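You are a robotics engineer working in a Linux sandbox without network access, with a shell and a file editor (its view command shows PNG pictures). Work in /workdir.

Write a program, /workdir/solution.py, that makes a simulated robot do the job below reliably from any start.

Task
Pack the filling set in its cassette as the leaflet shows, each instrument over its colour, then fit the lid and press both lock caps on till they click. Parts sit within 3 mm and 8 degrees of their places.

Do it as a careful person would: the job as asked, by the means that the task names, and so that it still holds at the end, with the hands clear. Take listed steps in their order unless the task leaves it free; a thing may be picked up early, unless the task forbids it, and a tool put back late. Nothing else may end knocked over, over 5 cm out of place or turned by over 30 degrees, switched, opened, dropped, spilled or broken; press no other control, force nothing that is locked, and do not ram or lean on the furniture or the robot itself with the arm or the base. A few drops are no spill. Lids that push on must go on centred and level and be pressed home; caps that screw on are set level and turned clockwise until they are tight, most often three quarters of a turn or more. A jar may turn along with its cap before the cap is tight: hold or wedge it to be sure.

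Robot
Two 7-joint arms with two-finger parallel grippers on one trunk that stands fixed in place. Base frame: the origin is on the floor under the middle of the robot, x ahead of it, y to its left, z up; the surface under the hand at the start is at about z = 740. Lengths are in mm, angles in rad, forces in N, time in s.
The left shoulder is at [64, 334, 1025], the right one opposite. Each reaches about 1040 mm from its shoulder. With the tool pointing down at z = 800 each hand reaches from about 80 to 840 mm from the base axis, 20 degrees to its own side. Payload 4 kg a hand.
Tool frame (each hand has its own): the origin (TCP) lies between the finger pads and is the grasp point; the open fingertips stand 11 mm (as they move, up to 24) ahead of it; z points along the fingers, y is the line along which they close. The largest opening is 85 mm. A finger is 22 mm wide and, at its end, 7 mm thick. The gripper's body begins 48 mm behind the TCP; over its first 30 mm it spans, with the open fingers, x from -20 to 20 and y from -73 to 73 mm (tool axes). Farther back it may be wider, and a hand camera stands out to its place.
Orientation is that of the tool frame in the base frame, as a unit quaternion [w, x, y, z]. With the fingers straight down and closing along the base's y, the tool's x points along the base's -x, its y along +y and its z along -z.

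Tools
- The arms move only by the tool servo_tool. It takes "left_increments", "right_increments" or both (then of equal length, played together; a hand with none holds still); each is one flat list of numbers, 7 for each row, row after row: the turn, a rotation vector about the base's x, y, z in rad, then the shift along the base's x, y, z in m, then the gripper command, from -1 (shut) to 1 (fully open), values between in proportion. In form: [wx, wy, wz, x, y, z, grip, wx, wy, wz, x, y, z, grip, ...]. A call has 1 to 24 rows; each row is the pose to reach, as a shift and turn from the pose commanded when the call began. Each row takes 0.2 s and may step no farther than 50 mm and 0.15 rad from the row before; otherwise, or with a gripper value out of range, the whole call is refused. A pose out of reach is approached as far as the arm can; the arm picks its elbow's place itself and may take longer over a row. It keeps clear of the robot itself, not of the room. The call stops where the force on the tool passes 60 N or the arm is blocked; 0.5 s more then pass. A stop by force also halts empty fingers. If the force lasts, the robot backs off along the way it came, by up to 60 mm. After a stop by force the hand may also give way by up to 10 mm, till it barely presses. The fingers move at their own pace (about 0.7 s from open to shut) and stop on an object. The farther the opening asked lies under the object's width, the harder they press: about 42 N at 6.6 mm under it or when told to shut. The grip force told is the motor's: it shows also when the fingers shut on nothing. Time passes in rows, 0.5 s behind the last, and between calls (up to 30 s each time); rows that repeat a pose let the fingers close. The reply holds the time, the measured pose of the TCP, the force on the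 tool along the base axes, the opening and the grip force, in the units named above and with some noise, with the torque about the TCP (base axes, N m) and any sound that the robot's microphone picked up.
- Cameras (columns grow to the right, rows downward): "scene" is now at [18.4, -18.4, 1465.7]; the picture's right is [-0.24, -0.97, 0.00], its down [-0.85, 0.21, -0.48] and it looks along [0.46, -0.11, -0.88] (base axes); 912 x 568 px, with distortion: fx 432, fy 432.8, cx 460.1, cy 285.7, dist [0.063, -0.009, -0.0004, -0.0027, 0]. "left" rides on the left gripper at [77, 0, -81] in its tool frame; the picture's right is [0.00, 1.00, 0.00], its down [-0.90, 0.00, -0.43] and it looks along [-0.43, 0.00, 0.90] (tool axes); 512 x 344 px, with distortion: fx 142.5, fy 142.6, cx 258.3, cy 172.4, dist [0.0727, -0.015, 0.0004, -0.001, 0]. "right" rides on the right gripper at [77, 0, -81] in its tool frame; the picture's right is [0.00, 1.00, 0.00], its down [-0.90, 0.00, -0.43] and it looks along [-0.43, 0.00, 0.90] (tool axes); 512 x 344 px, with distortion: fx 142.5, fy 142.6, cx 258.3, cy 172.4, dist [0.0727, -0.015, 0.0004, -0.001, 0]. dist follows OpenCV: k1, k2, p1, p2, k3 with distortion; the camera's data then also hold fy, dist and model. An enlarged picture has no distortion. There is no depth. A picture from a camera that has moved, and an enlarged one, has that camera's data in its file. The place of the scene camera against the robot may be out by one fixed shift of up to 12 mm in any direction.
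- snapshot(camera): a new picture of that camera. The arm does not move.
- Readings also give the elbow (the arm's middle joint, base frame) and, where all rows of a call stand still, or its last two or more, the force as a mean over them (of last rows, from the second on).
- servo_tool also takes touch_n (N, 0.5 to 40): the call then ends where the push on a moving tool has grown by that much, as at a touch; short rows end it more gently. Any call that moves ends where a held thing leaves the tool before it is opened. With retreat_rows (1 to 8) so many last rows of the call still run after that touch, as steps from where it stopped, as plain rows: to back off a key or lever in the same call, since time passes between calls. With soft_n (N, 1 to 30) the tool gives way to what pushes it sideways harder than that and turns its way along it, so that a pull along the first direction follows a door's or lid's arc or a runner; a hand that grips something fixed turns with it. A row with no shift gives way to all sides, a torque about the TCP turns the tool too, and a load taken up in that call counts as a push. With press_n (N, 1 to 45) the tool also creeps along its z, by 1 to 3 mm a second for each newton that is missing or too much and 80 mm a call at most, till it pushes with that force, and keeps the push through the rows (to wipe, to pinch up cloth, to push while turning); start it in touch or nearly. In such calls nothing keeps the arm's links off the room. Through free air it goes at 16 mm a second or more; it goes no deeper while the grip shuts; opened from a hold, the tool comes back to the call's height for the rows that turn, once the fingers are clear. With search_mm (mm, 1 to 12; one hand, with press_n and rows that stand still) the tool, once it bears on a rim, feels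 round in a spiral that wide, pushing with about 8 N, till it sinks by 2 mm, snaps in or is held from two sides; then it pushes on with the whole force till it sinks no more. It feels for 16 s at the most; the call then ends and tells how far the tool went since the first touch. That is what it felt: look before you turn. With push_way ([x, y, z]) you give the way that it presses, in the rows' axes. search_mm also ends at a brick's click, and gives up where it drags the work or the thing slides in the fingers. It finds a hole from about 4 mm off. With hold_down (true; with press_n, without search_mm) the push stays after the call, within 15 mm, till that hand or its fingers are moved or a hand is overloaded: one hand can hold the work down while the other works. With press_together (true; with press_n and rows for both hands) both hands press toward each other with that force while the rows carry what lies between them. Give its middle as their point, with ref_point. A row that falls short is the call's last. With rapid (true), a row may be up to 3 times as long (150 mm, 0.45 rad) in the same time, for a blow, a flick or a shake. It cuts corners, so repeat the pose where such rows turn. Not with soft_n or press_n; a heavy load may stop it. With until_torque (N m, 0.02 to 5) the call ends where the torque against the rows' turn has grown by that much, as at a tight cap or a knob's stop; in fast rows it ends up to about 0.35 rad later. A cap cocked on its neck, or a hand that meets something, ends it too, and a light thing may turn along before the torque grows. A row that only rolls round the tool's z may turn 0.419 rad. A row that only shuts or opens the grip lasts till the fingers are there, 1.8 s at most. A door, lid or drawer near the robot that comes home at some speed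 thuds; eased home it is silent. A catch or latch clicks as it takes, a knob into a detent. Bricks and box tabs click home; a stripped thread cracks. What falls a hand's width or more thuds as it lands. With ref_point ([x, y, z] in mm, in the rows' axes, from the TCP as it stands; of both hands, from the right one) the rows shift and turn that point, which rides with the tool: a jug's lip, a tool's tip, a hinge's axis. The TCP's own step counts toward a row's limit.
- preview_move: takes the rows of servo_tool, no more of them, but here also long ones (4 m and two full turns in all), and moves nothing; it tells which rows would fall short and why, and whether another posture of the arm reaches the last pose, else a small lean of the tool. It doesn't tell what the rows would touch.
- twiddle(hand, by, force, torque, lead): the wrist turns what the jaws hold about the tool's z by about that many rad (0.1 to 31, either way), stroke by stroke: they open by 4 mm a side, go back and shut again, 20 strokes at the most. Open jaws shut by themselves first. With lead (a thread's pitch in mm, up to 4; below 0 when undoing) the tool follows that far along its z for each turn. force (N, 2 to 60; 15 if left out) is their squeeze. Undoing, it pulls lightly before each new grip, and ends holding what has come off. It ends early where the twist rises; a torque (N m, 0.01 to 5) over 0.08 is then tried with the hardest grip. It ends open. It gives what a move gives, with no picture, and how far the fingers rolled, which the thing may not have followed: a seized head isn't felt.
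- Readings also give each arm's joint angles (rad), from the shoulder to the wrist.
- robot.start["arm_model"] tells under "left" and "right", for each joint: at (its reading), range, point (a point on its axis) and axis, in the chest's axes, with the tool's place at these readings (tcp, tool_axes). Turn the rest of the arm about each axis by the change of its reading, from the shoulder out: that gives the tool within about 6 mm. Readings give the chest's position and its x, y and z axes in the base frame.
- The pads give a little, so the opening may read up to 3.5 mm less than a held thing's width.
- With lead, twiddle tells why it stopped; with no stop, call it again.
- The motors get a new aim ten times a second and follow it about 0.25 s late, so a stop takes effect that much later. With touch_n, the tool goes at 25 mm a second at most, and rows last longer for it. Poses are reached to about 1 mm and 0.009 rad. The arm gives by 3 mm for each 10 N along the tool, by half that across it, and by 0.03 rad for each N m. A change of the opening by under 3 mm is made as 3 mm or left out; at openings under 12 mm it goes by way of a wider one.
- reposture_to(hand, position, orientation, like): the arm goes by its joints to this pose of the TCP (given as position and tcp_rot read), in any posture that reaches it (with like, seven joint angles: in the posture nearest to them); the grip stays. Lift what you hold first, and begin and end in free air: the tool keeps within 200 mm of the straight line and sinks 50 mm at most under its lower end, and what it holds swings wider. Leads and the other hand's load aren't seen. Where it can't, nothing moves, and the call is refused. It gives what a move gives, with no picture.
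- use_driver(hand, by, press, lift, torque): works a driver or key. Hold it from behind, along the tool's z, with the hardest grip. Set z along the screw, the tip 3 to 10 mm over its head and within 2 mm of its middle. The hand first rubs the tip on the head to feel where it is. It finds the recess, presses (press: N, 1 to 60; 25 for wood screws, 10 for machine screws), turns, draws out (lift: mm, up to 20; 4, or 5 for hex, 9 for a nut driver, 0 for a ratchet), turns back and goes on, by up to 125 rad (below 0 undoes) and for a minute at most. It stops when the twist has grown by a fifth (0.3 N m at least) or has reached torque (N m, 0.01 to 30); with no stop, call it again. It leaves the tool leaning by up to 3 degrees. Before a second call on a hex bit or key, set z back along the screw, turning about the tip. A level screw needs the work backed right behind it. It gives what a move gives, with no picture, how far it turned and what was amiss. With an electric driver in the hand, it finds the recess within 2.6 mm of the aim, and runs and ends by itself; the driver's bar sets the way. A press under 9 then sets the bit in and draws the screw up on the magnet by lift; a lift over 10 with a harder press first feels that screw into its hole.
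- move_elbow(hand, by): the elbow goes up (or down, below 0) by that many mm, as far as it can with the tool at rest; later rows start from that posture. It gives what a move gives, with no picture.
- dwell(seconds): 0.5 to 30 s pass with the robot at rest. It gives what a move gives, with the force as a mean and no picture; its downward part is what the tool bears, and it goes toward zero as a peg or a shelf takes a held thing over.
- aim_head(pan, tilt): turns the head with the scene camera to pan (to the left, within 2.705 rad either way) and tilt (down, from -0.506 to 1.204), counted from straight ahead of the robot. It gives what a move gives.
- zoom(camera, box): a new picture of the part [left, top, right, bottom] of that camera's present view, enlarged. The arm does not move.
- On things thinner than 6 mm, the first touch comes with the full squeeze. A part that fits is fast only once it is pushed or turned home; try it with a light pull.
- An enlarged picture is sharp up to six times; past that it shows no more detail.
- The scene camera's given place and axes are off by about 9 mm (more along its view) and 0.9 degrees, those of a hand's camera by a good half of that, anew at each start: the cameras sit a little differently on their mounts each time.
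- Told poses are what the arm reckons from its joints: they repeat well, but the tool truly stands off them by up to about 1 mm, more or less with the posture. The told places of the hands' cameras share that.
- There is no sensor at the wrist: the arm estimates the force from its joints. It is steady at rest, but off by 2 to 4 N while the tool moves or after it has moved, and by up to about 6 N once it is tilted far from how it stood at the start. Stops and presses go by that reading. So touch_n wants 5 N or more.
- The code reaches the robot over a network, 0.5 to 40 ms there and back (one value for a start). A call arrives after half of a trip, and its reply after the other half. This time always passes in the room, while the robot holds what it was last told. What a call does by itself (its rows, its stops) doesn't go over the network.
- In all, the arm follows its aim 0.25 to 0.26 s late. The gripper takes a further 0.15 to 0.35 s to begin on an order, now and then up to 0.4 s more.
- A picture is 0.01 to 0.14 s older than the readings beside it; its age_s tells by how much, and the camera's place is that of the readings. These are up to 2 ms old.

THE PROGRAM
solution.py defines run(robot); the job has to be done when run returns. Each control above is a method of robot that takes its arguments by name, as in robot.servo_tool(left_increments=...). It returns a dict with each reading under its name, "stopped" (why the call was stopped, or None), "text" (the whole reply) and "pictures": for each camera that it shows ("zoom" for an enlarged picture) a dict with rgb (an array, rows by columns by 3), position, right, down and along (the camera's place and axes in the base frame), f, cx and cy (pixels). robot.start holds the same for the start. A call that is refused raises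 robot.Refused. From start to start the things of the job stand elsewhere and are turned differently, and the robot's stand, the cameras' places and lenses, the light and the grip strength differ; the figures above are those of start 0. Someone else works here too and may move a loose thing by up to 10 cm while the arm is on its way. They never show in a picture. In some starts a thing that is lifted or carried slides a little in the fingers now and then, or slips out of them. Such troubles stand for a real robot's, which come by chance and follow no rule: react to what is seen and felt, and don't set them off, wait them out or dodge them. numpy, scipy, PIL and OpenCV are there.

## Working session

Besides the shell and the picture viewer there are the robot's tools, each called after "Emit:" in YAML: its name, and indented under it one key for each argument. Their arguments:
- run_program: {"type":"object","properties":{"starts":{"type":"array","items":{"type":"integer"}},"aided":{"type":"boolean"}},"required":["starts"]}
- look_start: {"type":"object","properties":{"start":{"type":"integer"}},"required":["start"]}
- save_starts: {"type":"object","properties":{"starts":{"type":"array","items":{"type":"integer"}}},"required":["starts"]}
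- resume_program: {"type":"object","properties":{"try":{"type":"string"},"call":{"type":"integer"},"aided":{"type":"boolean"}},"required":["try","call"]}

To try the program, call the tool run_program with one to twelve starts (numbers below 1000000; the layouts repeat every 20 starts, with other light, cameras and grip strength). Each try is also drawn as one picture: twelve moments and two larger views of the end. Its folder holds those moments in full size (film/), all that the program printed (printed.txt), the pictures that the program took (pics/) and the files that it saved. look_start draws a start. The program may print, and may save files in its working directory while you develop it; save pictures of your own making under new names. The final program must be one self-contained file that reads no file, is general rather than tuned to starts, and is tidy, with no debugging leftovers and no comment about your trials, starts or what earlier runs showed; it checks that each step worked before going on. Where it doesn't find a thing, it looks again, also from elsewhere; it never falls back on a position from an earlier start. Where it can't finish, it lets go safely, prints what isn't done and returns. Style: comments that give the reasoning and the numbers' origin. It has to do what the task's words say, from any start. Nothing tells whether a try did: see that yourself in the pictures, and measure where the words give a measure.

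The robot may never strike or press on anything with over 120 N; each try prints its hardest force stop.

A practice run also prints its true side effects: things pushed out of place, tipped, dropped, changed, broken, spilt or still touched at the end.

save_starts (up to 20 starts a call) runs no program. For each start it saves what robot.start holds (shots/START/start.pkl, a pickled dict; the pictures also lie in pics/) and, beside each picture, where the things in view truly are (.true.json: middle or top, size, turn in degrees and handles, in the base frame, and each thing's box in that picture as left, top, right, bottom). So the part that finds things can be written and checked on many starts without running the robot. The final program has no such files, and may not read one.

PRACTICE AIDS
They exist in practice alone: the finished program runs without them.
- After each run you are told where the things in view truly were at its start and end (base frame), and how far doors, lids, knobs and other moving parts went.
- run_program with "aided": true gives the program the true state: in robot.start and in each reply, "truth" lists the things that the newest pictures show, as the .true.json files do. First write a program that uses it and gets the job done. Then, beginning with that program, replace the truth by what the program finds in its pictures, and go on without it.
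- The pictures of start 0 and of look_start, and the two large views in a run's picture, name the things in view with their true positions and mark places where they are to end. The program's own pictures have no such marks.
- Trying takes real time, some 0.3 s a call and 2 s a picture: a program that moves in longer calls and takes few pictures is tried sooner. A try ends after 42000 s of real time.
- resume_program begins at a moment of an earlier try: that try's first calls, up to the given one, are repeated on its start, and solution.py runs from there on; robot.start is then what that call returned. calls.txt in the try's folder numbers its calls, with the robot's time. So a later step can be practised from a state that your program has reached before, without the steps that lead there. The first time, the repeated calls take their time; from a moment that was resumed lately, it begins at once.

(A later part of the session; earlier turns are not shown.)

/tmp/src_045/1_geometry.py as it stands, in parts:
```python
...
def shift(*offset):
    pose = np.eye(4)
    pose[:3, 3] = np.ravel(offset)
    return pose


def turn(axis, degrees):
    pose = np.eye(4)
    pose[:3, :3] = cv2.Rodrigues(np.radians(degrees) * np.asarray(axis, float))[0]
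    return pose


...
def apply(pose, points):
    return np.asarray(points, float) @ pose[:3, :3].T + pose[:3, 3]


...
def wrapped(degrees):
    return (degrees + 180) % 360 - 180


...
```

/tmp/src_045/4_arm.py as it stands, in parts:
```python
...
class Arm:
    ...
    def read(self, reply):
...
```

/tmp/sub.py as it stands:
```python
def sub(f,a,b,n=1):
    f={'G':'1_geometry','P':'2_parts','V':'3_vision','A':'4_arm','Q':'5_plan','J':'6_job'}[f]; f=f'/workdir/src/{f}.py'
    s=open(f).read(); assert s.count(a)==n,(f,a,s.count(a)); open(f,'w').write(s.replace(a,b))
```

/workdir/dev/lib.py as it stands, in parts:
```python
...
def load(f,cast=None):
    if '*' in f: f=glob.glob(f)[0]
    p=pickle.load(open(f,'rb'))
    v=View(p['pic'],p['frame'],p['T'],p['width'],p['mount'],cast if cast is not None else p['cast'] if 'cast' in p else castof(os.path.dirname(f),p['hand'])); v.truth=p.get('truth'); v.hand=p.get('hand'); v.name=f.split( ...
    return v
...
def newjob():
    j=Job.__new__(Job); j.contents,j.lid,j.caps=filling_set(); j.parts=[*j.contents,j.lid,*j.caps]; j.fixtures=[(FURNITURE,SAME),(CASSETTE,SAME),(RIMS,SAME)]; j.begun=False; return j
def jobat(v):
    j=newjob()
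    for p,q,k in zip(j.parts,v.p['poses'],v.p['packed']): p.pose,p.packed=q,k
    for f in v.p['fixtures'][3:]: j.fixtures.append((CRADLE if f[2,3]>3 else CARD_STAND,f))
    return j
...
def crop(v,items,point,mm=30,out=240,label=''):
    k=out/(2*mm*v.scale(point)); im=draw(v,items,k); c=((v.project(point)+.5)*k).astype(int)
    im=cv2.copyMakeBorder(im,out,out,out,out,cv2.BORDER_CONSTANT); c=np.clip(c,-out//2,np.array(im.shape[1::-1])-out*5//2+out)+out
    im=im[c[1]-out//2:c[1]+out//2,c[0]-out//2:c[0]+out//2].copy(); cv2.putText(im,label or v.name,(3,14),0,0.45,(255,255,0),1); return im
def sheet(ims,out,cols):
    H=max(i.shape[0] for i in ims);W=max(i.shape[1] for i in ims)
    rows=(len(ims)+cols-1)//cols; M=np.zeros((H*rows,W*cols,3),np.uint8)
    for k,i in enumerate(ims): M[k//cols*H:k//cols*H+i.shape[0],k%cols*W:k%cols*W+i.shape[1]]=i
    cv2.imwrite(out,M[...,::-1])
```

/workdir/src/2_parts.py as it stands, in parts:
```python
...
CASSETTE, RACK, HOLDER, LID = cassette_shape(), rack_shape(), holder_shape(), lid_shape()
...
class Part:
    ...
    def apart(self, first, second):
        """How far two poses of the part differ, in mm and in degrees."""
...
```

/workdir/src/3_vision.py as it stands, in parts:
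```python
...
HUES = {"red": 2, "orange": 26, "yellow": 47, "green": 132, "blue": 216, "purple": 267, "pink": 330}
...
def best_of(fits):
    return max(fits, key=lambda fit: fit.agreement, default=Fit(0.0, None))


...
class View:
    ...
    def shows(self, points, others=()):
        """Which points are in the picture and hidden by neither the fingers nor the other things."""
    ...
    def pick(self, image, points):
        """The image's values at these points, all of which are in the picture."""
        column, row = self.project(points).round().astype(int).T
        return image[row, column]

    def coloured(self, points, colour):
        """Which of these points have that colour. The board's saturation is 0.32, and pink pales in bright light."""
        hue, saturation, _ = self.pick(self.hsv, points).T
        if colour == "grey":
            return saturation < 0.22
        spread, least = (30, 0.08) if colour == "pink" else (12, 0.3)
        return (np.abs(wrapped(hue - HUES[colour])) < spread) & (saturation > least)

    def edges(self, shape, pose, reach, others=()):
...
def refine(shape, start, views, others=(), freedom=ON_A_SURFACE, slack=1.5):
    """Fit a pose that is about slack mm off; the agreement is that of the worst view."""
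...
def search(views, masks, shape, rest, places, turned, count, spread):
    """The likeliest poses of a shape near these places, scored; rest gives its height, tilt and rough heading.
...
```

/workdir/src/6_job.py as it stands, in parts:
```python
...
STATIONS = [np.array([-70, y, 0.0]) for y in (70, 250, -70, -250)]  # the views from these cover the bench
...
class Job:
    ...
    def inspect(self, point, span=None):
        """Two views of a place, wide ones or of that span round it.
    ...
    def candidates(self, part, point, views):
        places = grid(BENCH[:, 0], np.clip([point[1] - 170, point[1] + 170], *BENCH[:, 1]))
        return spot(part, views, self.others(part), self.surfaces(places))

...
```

```bash
cat /tmp/s1.txt /tmp/s2.txt; grep -h "spot #17" /workdir/runs/045_start21[378]/log.txt | grep -E "holder|pot|rack" | cut -c1-150
```

```text
212  151s
213 bur  0.00/0.23(-137.2,-65.0,9.0|-90 t90) 145s
214  146s
215  149s
216  149s
217 pot 0.49/0.46(-172.6,185.3,5.0|-54 t32) 142s
218 notc 0.52/0.46(-186.0,30.9,0.0|-90 t0) 148s
219  138s
220  155s
221  152s
222  149s
223  147s
[ 103  130.4]    spot #17 red instrument ['0.87(-113.3,-242.6,13.0|-90.0 t0)', '0.21(-116.8,-253.2,4.7|-89.7 t0)']
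[ 103  130.4]    spot #17 orange instrument ['0.76(-23.0,-241.6,13.0|-89.8 t0)', '0.56(-23.2,-228.5,13.0|-90.1 t0)']
[ 103  130.4]    spot #17 orange instrument ['0.86(-23.2,-242.1,13.0|-90.0 t0)']
[ 103  130.4]    spot #17 yellow instrument ['0.73(66.8,-241.0,13.0|-89.7 t0)', '0.59(66.8,-228.5,13.0|-89.8 t0)']
[ 103  130.4]    spot #17 yellow instrument ['0.83(66.8,-242.0,13.0|-90.0 t0)']
[ 103  130.4]    spot #17 green instrument ['0.59(-158.7,-241.0,13.0|-90.2 t0)', '0.42(-158.5,-218.2,13.0|-90.6 t0)']
[ 103  130.4]    spot #17 green instrument ['0.70(-158.7,-242.2,13.0|-90.0 t0)', '0.49(-163.2,-230.9,4.7|-89.6 t0)']
[ 103  130.4]    spot #17 blue instrument ['0.60(21.9,-241.3,13.0|-89.9 t0)', '0.38(21.7,-215.6,13.0|-89.6 t0)']
[ 103  130.4]    spot #17 blue instrument ['0.79(21.8,-242.3,13.0|-90.0 t0)']
[ 103  130.4]    spot #17 purple instrument ['0.77(-68.5,-242.4,13.0|-90.0 t0)']
[ 103  130.4]    spot #17 lid ['0.88(-24.6,238.5,0.0|-179.9 t0)', '0.72(-36.6,238.4,0.0|-179.9 t0)']
[ 103  130.4]    spot #17 lid ['0.88(-25.0,237.9,0.0|-0.0 t0)', '0.73(-13.0,237.9,0.0|-0.0 t0)']
[ 103  130.4]    spot #17 notched rack ['0.65(-185.7,55.0,0.0|-89.9 t0)', '0.64(-135.7,54.9,0.0|90.0 t0)']
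[ 103  130.4]    spot #17 notched rack ['0.35(-276.3,179.8,-4.0|-89.9 t90)', '0.35(-276.3,165.7,-4.0|90.0 t90)']
[ 103  130.4]    spot #17 notched rack ['0.61(-186.5,55.3,0.0|90.1 t0)', '0.61(-136.4,55.3,0.0|90.2 t0)']
[ 103  130.4]    spot #17 notched rack ['0.64(-135.7,54.9,0.0|90.0 t0)', '0.53(-135.7,79.0,0.0|90.0 t0)']
[ 103  130.4]    spot #17 notched rack ['0.35(-276.3,179.8,-4.0|-89.9 t90)', '0.35(-276.3,165.7,-4.0|90.0 t90)']
[ 103  130.4]    spot #17 notched rack ['0.62(-136.4,55.3,0.0|90.2 t0)', '0.45(-136.3,31.3,0.0|-89.8 t0)']
[ 103  130.4]    spot #17 card ['0.47(109.6,113.2,-10.0|-90.9 t0)', '0.40(110.0,144.6,-10.0|-90.6 t0)']
[ 103  130.4]    spot #17 card ['0.38(-7.5,243.2,0.0|0.1 t0)', '0.38(113.1,175.5,-10.0|-90.0 t0)']
[ 103  130.4]    spot #17 card ['0.69(-183.4,-64.9,0.0|-90.1 t0)', '0.42(106.9,-122.9,-10.0|-90.2 t0)']
[ 103  130.4]    spot #17 card ['0.37(-67.7,-183.1,0.0|-107.6 t0)', '0.32(109.6,-155.9,-10.0|-83.0 t0)']
[ 103  130.4]    spot #17 pot ['0.45(-177.0,235.0,5.0|-51.0 t32)', '0.38(-191.0,154.6,5.0|-39.2 t32)']
[ 103  130.4]    spot #17 pot ['0.37(-178.2,233.4,5.0|-2.6 t32)', '0.35(-191.1,153.2,5.0|16.9 t32)']
[ 103  130.4]    spot #17 pot ['0.58(64.4,-158.4,0.0|1.8 t0)', '0.31(-118.6,-56.7,11.0|-0.9 t90)']
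[ 103  130.4]    spot #17 pot ['0.62(64.8,-159.3,0.0|-8.1 t0)', '0.24(-113.9,-318.9,5.0|63.2 t32)']
[ 103  130.4]    spot #17 lock cap ['0.68(-189.6,153.9,0.0|0.0 t0)', '0.54(-176.5,232.9,0.0|4.9 t0)']
[ 103  130.4]    spot #17 lock cap ['0.72(-189.8,153.9,0.0|3.2 t0)', '0.67(-176.9,232.8,0.0|-1.6 t0)']
[ 103  130.4]    spot #17 lock cap ['0.37(-134.0,-77.2,0.0|-2.5 t0)', '0.35(-134.1,-52.2,0.0|2.0 t0)']
[ 103  130.4]    spot #17 lock cap ['0.54(-176.5,232.9,0.0|4.9 t0)', '0.52(-127.8,-7.5,9.0|-3.5 t90)']
[ 103  130.4]    spot #17 lock cap ['0.67(-176.9,232.8,0.0|-1.4 t0)', '0.25(81.1,238.2,15.0|2.3 t180)']
[ 103  130.4]    spot #17 lock cap ['0.37(-134.0,-77.2,0.0|-2.5 t0)', '0.35(-134.1,-52.2,0.0|2.0 t0)']
[  85  118.8]    spot #17 red instrument ['0.89(-112.6,-242.3,13.0|-90.1 t0)', '0.38(-114.1,-254.4,4.7|-89.6 t0)']
[  85  118.8]    spot #17 orange instrument ['0.82(-22.5,-242.0,13.0|-89.6 t0)']
[  85  118.8]    spot #17 orange instrument ['0.89(-22.6,-241.9,13.0|-90.0 t0)']
[  85  118.8]    spot #17 yellow instrument ['0.84(67.4,-241.9,13.0|-89.8 t0)', '0.57(67.4,-223.8,13.0|-89.7 t0)']
[  85  118.8]    spot #17 yellow instrument ['0.87(67.4,-241.8,13.0|-90.0 t0)', '0.40(71.7,-229.4,4.7|-90.0 t0)']
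[  85  118.8]    spot #17 green instrument ['0.59(-158.0,-240.6,13.0|-89.8 t0)', '0.44(-157.8,-221.0,13.0|-90.6 t0)']
[  85  118.8]    spot #17 green instrument ['0.65(-157.9,-241.7,13.0|-90.0 t0)']
[  85  118.8]    spot #17 blue instrument ['0.65(22.3,-242.0,13.0|-89.9 t0)', '0.47(22.3,-225.5,13.0|-89.9 t0)']
[  85  118.8]    spot #17 blue instrument ['0.75(22.4,-241.7,13.0|-90.1 t0)', '0.00(-67.7,-242.0,13.0|-90.0 t0)']
[  85  118.8]    spot #17 purple instrument ['0.35(-68.6,-210.4,13.0|-88.0 t0)', '0.32(-67.8,-223.5,13.0|-90.2 t0)']
[  85  118.8]    spot #17 purple instrument ['0.77(-67.7,-241.9,13.0|-90.0 t0)']
[  85  118.8]    spot #17 bur holder ['0.73(-129.8,-104.1,0.0|-168.8 t0)', '0.41(-115.6,-101.4,0.0|-169.6 t0)']
[  85  118.8]    spot #17 lid ['0.93(-24.7,238.2,0.0|-0.1 t0)', '0.74(-36.7,238.2,0.0|179.9 t0)']
[  85  118.8]    spot #17 lid ['0.92(-24.9,237.9,0.0|-0.0 t0)', '0.76(-36.9,237.9,0.0|-0.0 t0)']
[  85  118.8]    spot #17 notched rack ['0.69(-186.0,54.7,0.0|90.0 t0)', '0.67(-136.0,54.7,0.0|90.0 t0)']
[  85  118.8]    spot #17 notched rack ['0.39(-276.4,138.5,-4.0|89.7 t90)', '0.38(-276.3,122.6,-4.0|90.1 t90)']
[  85  118.8]    spot #17 notched rack ['0.48(-185.7,31.0,0.0|90.2 t0)', '0.47(-135.8,31.0,0.0|-89.7 t0)']
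[  85  118.8]    spot #17 notched rack ['0.35(106.4,-158.2,4.5|89.0 t138)', '0.17(-111.7,-267.0,0.0|87.6 t0)']
[  85  118.8]    spot #17 notched rack ['0.67(-136.0,54.6,0.0|90.0 t0)', '0.57(-136.0,78.7,0.0|90.0 t0)']
[  85  118.8]    spot #17 notched rack ['0.39(-276.4,138.5,-4.0|89.7 t90)', '0.38(-276.3,122.6,-4.0|90.1 t90)']
[  85  118.8]    spot #17 notched rack ['0.47(-135.8,31.0,0.0|-89.7 t0)', '0.39(-135.7,7.0,0.0|90.2 t0)']
[  85  118.8]    spot #17 notched rack ['0.35(106.4,-158.2,4.5|89.0 t138)', '0.17(-111.7,-267.0,0.0|87.6 t0)']
[  85  118.8]    spot #17 card ['0.46(102.4,116.4,-10.3|-92.6 t37)', '0.43(-21.4,217.0,0.0|-179.1 t0)']
[  85  118.8]    spot #17 card ['0.50(-277.2,149.0,-10.0|-89.8 t0)', '0.35(111.7,377.3,-10.0|-93.2 t0)']
[  85  118.8]    spot #17 card ['0.75(-182.7,-64.9,0.0|-90.0 t0)', '0.39(108.5,-119.9,-10.0|-98.7 t0)']
[  85  118.8]    spot #17 card ['0.53(-66.1,-180.9,-8.8|-101.0 t6)', '0.39(106.4,-208.9,-10.0|-91.0 t0)']
[  85  118.8]    spot #17 pot ['0.49(-236.8,44.6,1.0|-1.8 t90)', '0.46(-172.6,185.3,5.0|-54.3 t32)']
[  85  118.8]    spot #17 pot ['0.35(-205.9,-313.1,1.0|8.9 t90)', '0.31(-206.0,-235.7,1.0|0.7 t90)']
[  85  118.8]    spot #17 lock cap ['0.70(-172.1,184.0,0.0|-0.8 t0)', '0.43(-259.0,56.7,-1.0|-87.7 t90)']
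[  85  118.8]    spot #17 lock cap ['0.72(-171.6,183.8,0.0|-1.7 t0)', '0.70(-172.8,282.7,0.0|-0.2 t0)']
[  85  118.8]    spot #17 lock cap ['0.38(-98.7,-26.3,9.0|5.4 t90)', '0.34(-201.8,-227.8,9.0|19.0 t90)']
[  85  118.8]    spot #17 lock cap ['0.37(-14.1,-202.9,9.0|8.2 t90)', '0.36(-200.7,-272.9,9.0|-1.2 t90)']
[  85  118.8]    spot #17 lock cap ['0.43(-259.0,56.7,-1.0|-87.7 t90)', '0.43(-125.5,-9.4,9.0|1.2 t90)']
[  85  118.8]    spot #17 lock cap ['0.70(-172.8,282.7,0.0|-0.2 t0)', '0.28(81.9,237.0,9.0|18.5 t90)']
[  85  118.8]    spot #17 lock cap ['0.38(-98.7,-26.3,9.0|5.4 t90)', '0.34(-201.8,-227.8,9.0|19.0 t90)']
[  85  118.8]    spot #17 lock cap ['0.37(-14.1,-202.9,9.0|8.2 t90)', '0.36(-200.7,-272.9,9.0|-1.2 t90)']
[  85  118.8]    spot #17 pot ['0.35(-205.9,-313.1,1.0|8.9 t90)', '0.31(-206.0,-235.7,1.0|0.7 t90)']
[  94  120.8]    spot #17 red instrument ['0.89(-112.5,-242.1,13.0|-90.0 t0)']
[  94  120.8]    spot #17 orange instrument ['0.82(-22.9,-241.9,13.0|-89.8 t0)', '0.58(-22.9,-227.9,13.0|-89.9 t0)']
[  94  120.8]    spot #17 orange instrument ['0.87(-22.5,-241.8,13.0|-90.0 t0)']
[  94  120.8]    spot #17 yellow instrument ['0.81(67.0,-241.8,13.0|-90.0 t0)', '0.43(70.7,-232.9,4.7|-90.8 t0)']
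[  94  120.8]    spot #17 yellow instrument ['0.87(67.5,-241.6,13.0|-90.0 t0)']
[  94  120.8]    spot #17 green instrument ['0.51(-158.4,-240.1,13.0|-90.3 t0)', '0.42(-158.0,-218.9,13.0|-91.9 t0)']
[  94  120.8]    spot #17 green instrument ['0.68(-157.6,-241.9,13.0|-90.0 t0)', '0.49(-157.5,-222.3,13.0|-90.5 t0)']
[  94  120.8]    spot #17 blue instrument ['0.59(22.0,-239.8,13.0|-90.0 t0)', '0.43(21.9,-223.8,13.0|-89.1 t0)']
[  94  120.8]    spot #17 blue instrument ['0.79(22.4,-241.7,13.0|-90.1 t0)', '0.00(-67.8,-241.9,13.0|-90.0 t0)']
[  94  120.8]    spot #17 purple instrument ['0.77(-67.8,-242.0,13.0|-90.0 t0)']
[  94  120.8]    spot #17 bur holder ['0.76(-133.3,-65.2,0.0|-90.1 t0)', '0.16(-154.3,-66.6,9.0|-90.3 t90)']
[  94  120.8]    spot #17 lid ['0.88(-25.0,237.5,0.0|0.1 t0)', '0.70(-13.0,237.5,0.0|0.1 t0)']
[  94  120.8]    spot #17 lid ['0.84(-24.9,237.6,0.0|0.0 t0)', '0.69(-12.9,237.6,0.0|0.0 t0)']
[  94  120.8]    spot #17 notched rack ['0.56(-135.8,54.7,0.0|-90.0 t0)', '0.52(-185.7,54.7,0.0|90.0 t0)']
[  94  120.8]    spot #17 notched rack ['0.35(-276.7,167.4,-4.0|-90.0 t90)', '0.35(-276.8,183.6,-4.0|90.1 t90)']
[  94  120.8]    spot #17 notched rack ['0.47(-136.0,31.0,0.0|-89.8 t0)', '0.46(-186.0,30.9,0.0|90.2 t0)']
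[  94  120.8]    spot #17 notched rack ['0.39(-276.2,-161.0,-4.0|90.3 t90)', '0.37(-276.1,-185.1,-4.0|90.2 t90)']
[  94  120.8]    spot #17 notched rack ['0.52(-185.7,54.7,0.0|-90.0 t0)', '0.45(113.9,158.6,-4.0|-89.4 t90)']
[  94  120.8]    spot #17 notched rack ['0.35(-276.7,167.4,-4.0|-90.0 t90)', '0.35(-276.8,183.6,-4.0|90.1 t90)']
[  94  120.8]    spot #17 notched rack ['0.46(-186.0,30.9,0.0|-89.8 t0)', '0.39(-185.9,7.0,0.0|-89.7 t0)']
[  94  120.8]    spot #17 notched rack ['0.39(-276.2,-161.0,-4.0|90.3 t90)', '0.37(-276.1,-185.1,-4.0|90.2 t90)']
[  94  120.8]    spot #17 card ['0.42(103.6,180.3,-10.0|-89.1 t0)', '0.41(103.7,165.4,-10.0|-89.5 t0)']
[  94  120.8]    spot #17 card ['0.35(-7.6,243.3,0.0|-179.7 t0)', '0.31(16.8,333.9,-10.0|-166.8 t0)']
[  94  120.8]    spot #17 card ['0.75(-183.0,-65.0,0.0|-89.9 t0)', '0.45(106.7,-118.3,-10.0|-93.5 t0)']
[  94  120.8]    spot #17 card ['0.35(-65.0,-176.2,0.0|-81.5 t0)', '0.29(110.0,-180.3,-10.0|-81.6 t0)']
[  94  120.8]    spot #17 pot ['0.35(-202.4,-0.4,11.0|6.8 t90)', '0.34(-181.3,154.4,5.0|-26.3 t32)']
[  94  120.8]    spot #17 pot ['0.67(-195.7,-150.1,0.0|1.7 t0)', '0.32(-183.1,25.9,11.0|87.4 t90)']
[  94  120.8]    spot #17 pot ['0.37(-204.2,-313.7,1.0|1.5 t90)', '0.21(-112.4,-318.9,5.0|69.4 t32)']
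[  94  120.8]    spot #17 lock cap ['0.56(-180.7,152.4,0.0|-2.0 t0)', '0.34(-185.8,78.9,15.0|-0.5 t180)']
[  94  120.8]    spot #17 lock cap ['0.62(-180.5,152.7,0.0|0.1 t0)', '0.56(-185.4,269.5,0.0|1.5 t0)']
[  94  120.8]    spot #17 lock cap ['0.41(-186.3,-18.3,9.0|-91.5 t90)', '0.39(-187.3,7.6,0.0|-1.4 t0)']
[  94  120.8]    spot #17 lock cap ['0.35(-277.7,-411.7,-1.0|-62.2 t90)', '0.26(-105.3,-194.2,9.0|32.2 t90)']
[  94  120.8]    spot #17 lock cap ['0.37(-187.4,103.0,0.0|-0.8 t0)', '0.34(-185.8,78.9,15.0|-0.5 t180)']
[  94  120.8]    spot #17 lock cap ['0.56(-185.4,269.5,0.0|1.5 t0)', '0.30(122.8,220.8,-1.0|-92.0 t90)']
[  94  120.8]    spot #17 lock cap ['0.41(-186.3,-18.3,9.0|-91.5 t90)', '0.39(-187.3,7.6,0.0|-1.4 t0)']
[  94  120.8]    spot #17 lock cap ['0.35(-277.7,-411.7,-1.0|-62.2 t90)', '0.26(-105.3,-194.2,9.0|32.2 t90)']
[  94  120.8]    spot #17 notched rack ['0.39(-276.2,-161.0,-4.0|90.3 t90)', '0.37(-276.1,-185.1,-4.0|90.2 t90)']
```

```bash
cd /workdir && export OMP_NUM_THREADS=1; grep -E "holder" runs/045_start213/log.txt | head -4 | cut -c1-150; cat > /tmp/t7.py <<'E'
exec(open('/workdir/dev/lib.py').read())
ims=[]; P=shift(-133,-65.2,0)@turn(Z,-90)
for f in sorted(glob.glob('runs/045_start213/*inspect.pkl'))[:10]:
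    v=load(f); core=apply(P,HOLDER.core)
    if v.shows(core).mean()>.5:
        h=v.pick(v.hsv,core[v.shows(core)]); print(v.name,np.median(h,0),v.coloured(core[v.shows(core)],'pink').mean(),refine(HOLDER,P,[v]).agreement,v.cast)
        ims.append(crop(v,[],np.array([-133,-65,10.]),40,200))
sheet(ims,'/tmp/a.png',4)
E
python /tmp/t7.py
```

```text
[ 109  165.2]    spot #19 bur holder ['0.55(-132.9,-65.2,0.0|-90.0 t0)', '0.23(-132.9,-79.3,0.0|-90.4 t0)']
[ 109  165.2] FIND bur holder (-132.9,-65.2,0.0|-90.0 t0) []
[ 421  518.5] plan bur holder right (-132.9,-65.2,0.0|90.0 t0) (77.0,56.0,2.5|90.0 t0) w 40 lean 0 0
[ 446  546.9] packed bur holder (76.9,56.1,2.5|90.0 t0)Traceback (most recent call last):
  File "/tmp/t7.py", line 6, in <module>
    h=v.pick(v.hsv,core[v.shows(core)]); print(v.name,np.median(h,0),v.coloured(core[v.shows(core)],'pink').mean(),refine(HOLDER,P,[v]).agreement,v.cast)
                                                                                                                                                  ^^^^^^
AttributeError: 'View' object has no attribute 'cast'
```

View /tmp/a.png

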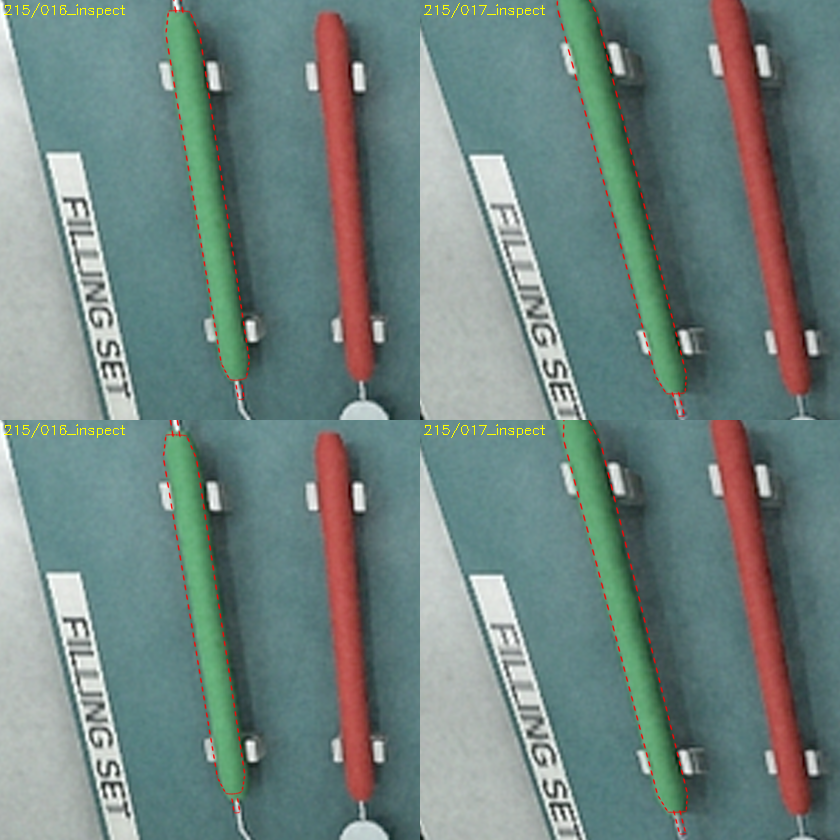

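```bash
cd /workdir && export OMP_NUM_THREADS=1; sed -i "s/,v.cast)/,v.p['cast'])/" /tmp/t7.py; python /tmp/t7.py
```

```text
213/006_inspect [328.38   0.25   2.47] 1.0 0.6210876924450971 [102.94 106.    98.  ]
213/014_inspect [267.77   0.07   2.08] 0.07563025210084033 0.6741071764316039 [127.94 129.   122.  ]
213/015_inspect [250.89   0.06   2.09] 0.18907563025210083 0.6304086461096742 [127.94 129.   122.  ]
213/018_inspect [336.66   0.35   1.98] 0.9957983193277311 0.5766688427917224 [127.94 129.   122.  ]
213/019_inspect [248.65   0.05   2.09] 0.0 0.7155363492753598 [127.94 129.   122.  ]
```

View /tmp/a.png

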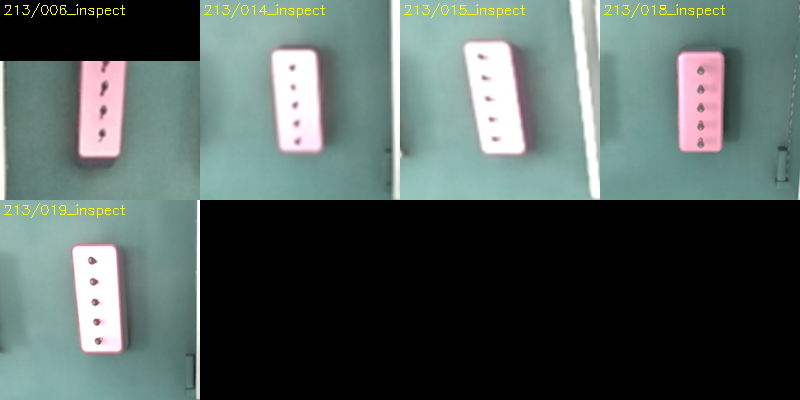

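```bash
cd /workdir && python - <<'E'
exec(open('/tmp/sub.py').read())
sub('V','''        """Which of these points have that colour. The board's saturation is 0.32, and pink pales in bright light."""''','''        """Which of these points may have that colour. The board's saturation is 0.32."""''')
sub('V','''        spread, least = (30, 0.08) if colour == "pink" else (12, 0.3)
        return (np.abs(wrapped(hue - HUES[colour])) < spread) & (saturation > least)
''','''        off = np.abs(wrapped(hue - HUES[colour]))
        if colour == "pink":  # in bright light it pales, and where the red is at its limit it burns out to white
            return (off < 30) & (saturation > 0.08) | (self.pick(self.rgb, points)[:, 0] > 245)
        return (off < 12) & (saturation > 0.3)
''')
E
export OMP_NUM_THREADS=1; cat > /tmp/t7.py <<'E'
exec(open('/workdir/dev/lib.py').read())
for d in sys.argv[1:]:
    vs=[load(f) for f in sorted(glob.glob(d+'/*_inspect.pkl'))[:8]]
    ref=jobat(load(sorted(glob.glob(d+'/*sight_notched.pkl'))[0])); j=newjob(); t0=time.time(); part=j.parts[10]; R=ref.parts[10].pose
    for q,r in zip(j.parts[2:8],ref.parts[2:8]): q.pose=r.pose
    fits=[f for k in range(4) for f in j.candidates(part,STATIONS[k],vs[2*k:2*k+2])]
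    ok=lambda f: part.apart(f.pose,R)[0]<5
    good=best_of(f for f in fits if ok(f)); bad=best_of(f for f in fits if not ok(f))
    print(d[-3:],f"{good.agreement:.2f}/{bad.agreement:.2f} {time.time()-t0:.0f}s",end='; ',flush=True)
E
python /tmp/t7.py runs/045_start* > /tmp/s1.txt & python /tmp/t7.py runs/038_start* > /tmp/s2.txt; wait; cat /tmp/s1.txt /tmp/s2.txt
```

```text
212 0.74/0.21 9s; 213 0.67/0.32 16s; 214 0.73/0.45 8s; 215 0.76/0.39 11s; 216 0.77/0.15 7s; 217 0.73/0.41 9s; 218 0.76/0.16 6s; 219 0.75/0.28 13s; 220 0.69/0.25 11s; 221 0.70/0.19 8s; 222 0.72/0.37 9s; 223 0.75/0.25 10s; 200 0.74/0.08 4s; 201 0.62/0.31 15s; 202 0.66/0.04 8s; 203 0.77/0.24 9s; 204 0.75/0.15 8s; 205 0.73/0.39 11s; 206 0.74/0.01 4s; 207 0.76/0.28 8s; 208 0.73/0.01 4s; 209 0.75/0.25 12s; 210 0.75/0.20 8s; 211 0.75/0.13 7s; 
```

```bash
cd /workdir && python - <<'E'
import glob,re,collections
C=collections.defaultdict(list)
for f in sorted(glob.glob('runs/045*/log.txt')+glob.glob('runs/038*/log.txt')):
    name=None;stage=0
    for l in open(f):
        m=re.search(r'\] plan (\S+ \S+)',l)
        if m: name=m[1].replace(' left','').replace(' right',''); stage='pick'
        if 'inhand' in l: stage='frame'; C[name,'inhand'].append((float(re.search(r'inhand (\S+)',l)[1]),f[14:17]))
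        if ' feel ' in l: stage='after'
        m=re.search(r'follow #\d+ (\S+)',l)
        if m and name: C[name,stage].append((float(m[1]),f[14:17]))
for k in sorted(C):
    if k[1] in('pick','after','frame'):
        v=sorted(C[k]); 
        if v[0][0]<(.56 if k[1]!='frame' else .7): print(k,len(v),v[:5])
E
grep -c "inspect" runs/045*/log.txt | cut -c15-18,27- | tr '\n' ' '
```

```text
('blue instrument', 'frame') 23 [(0.69, '202'), (0.74, '213'), (0.75, '220'), (0.77, '208'), (0.77, '210')]
('bur holder', 'frame') 22 [(0.61, '223'), (0.64, '202'), (0.67, '201'), (0.67, '203'), (0.69, '200')]
('card', 'frame') 22 [(0.64, '202'), (0.72, '207'), (0.72, '210'), (0.72, '213'), (0.73, '220')]
('green instrument', 'after') 23 [(0.51, '202'), (0.61, '214'), (0.62, '207'), (0.65, '212'), (0.65, '213')]
('lock cap', 'frame') 44 [(0.66, '200'), (0.66, '208'), (0.66, '213'), (0.68, '201'), (0.68, '216')]
('lock cap', 'pick') 89 [(0.17, '218'), (0.72, '208'), (0.72, '218'), (0.74, '208'), (0.74, '218')]
('notched rack', 'after') 48 [(0.53, '202'), (0.57, '210'), (0.59, '202'), (0.59, '216'), (0.6, '207')]
('notched rack', 'pick') 107 [(0.06, '205'), (0.07, '201'), (0.56, '220'), (0.67, '202'), (0.67, '212')]
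('pot', 'frame') 22 [(0.61, '202'), (0.64, '201'), (0.68, '222'), (0.69, '208'), (0.69, '211')]
('pot', 'pick') 60 [(0.55, '209'), (0.58, '218'), (0.59, '218'), (0.61, '209'), (0.62, '203')]
('purple instrument', 'after') 23 [(0.52, '202'), (0.54, '220'), (0.58, '216'), (0.58, '219'), (0.59, '214')]
('purple instrument', 'frame') 23 [(0.69, '202'), (0.73, '207'), (0.74, '213'), (0.74, '219'), (0.75, '210')]
212/8 213/7 214/8 215/4 216/5 217/13 218/13 219/7 220/8 221/8 222/6 223/5 
```

```bash
cd /workdir && cat build.sh && ./build.sh && wc -l solution.py src/*.py && ls runs | tail -5 && df -h . | tail -1
```

```text
#!/bin/bash
# ./build.sh [final]   env: DROP="rack instr" STATE=runs/../state_N.pkl SEED=n EXTRA=dev/x.py
cd /workdir; cat src/[0-9]_*.py > solution.py
if [ "$1" != final ]; then
  python - >> solution.py <<P
import zlib,base64
s="$STATE"
print("\n_DROP=%r; _SEED=%s; _STATE=%r"%("$DROP".split(),"${SEED:-0}",base64.b64encode(zlib.compress(open(s,'rb').read())).decode() if s else ''))
P
  cat dev/harness.py $EXTRA >> solution.py
fi
python -m py_compile solution.py && rm -rf __pycache__
  1650 solution.py
   223 src/1_geometry.py
   219 src/2_parts.py
   389 src/3_vision.py
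   219 src/4_arm.py
   113 src/5_plan.py
   379 src/6_job.py
  3192 total
045_start219
045_start220
045_start221
045_start222
045_start223
/dev/vda        252G  9.9G   72G  13% /
```

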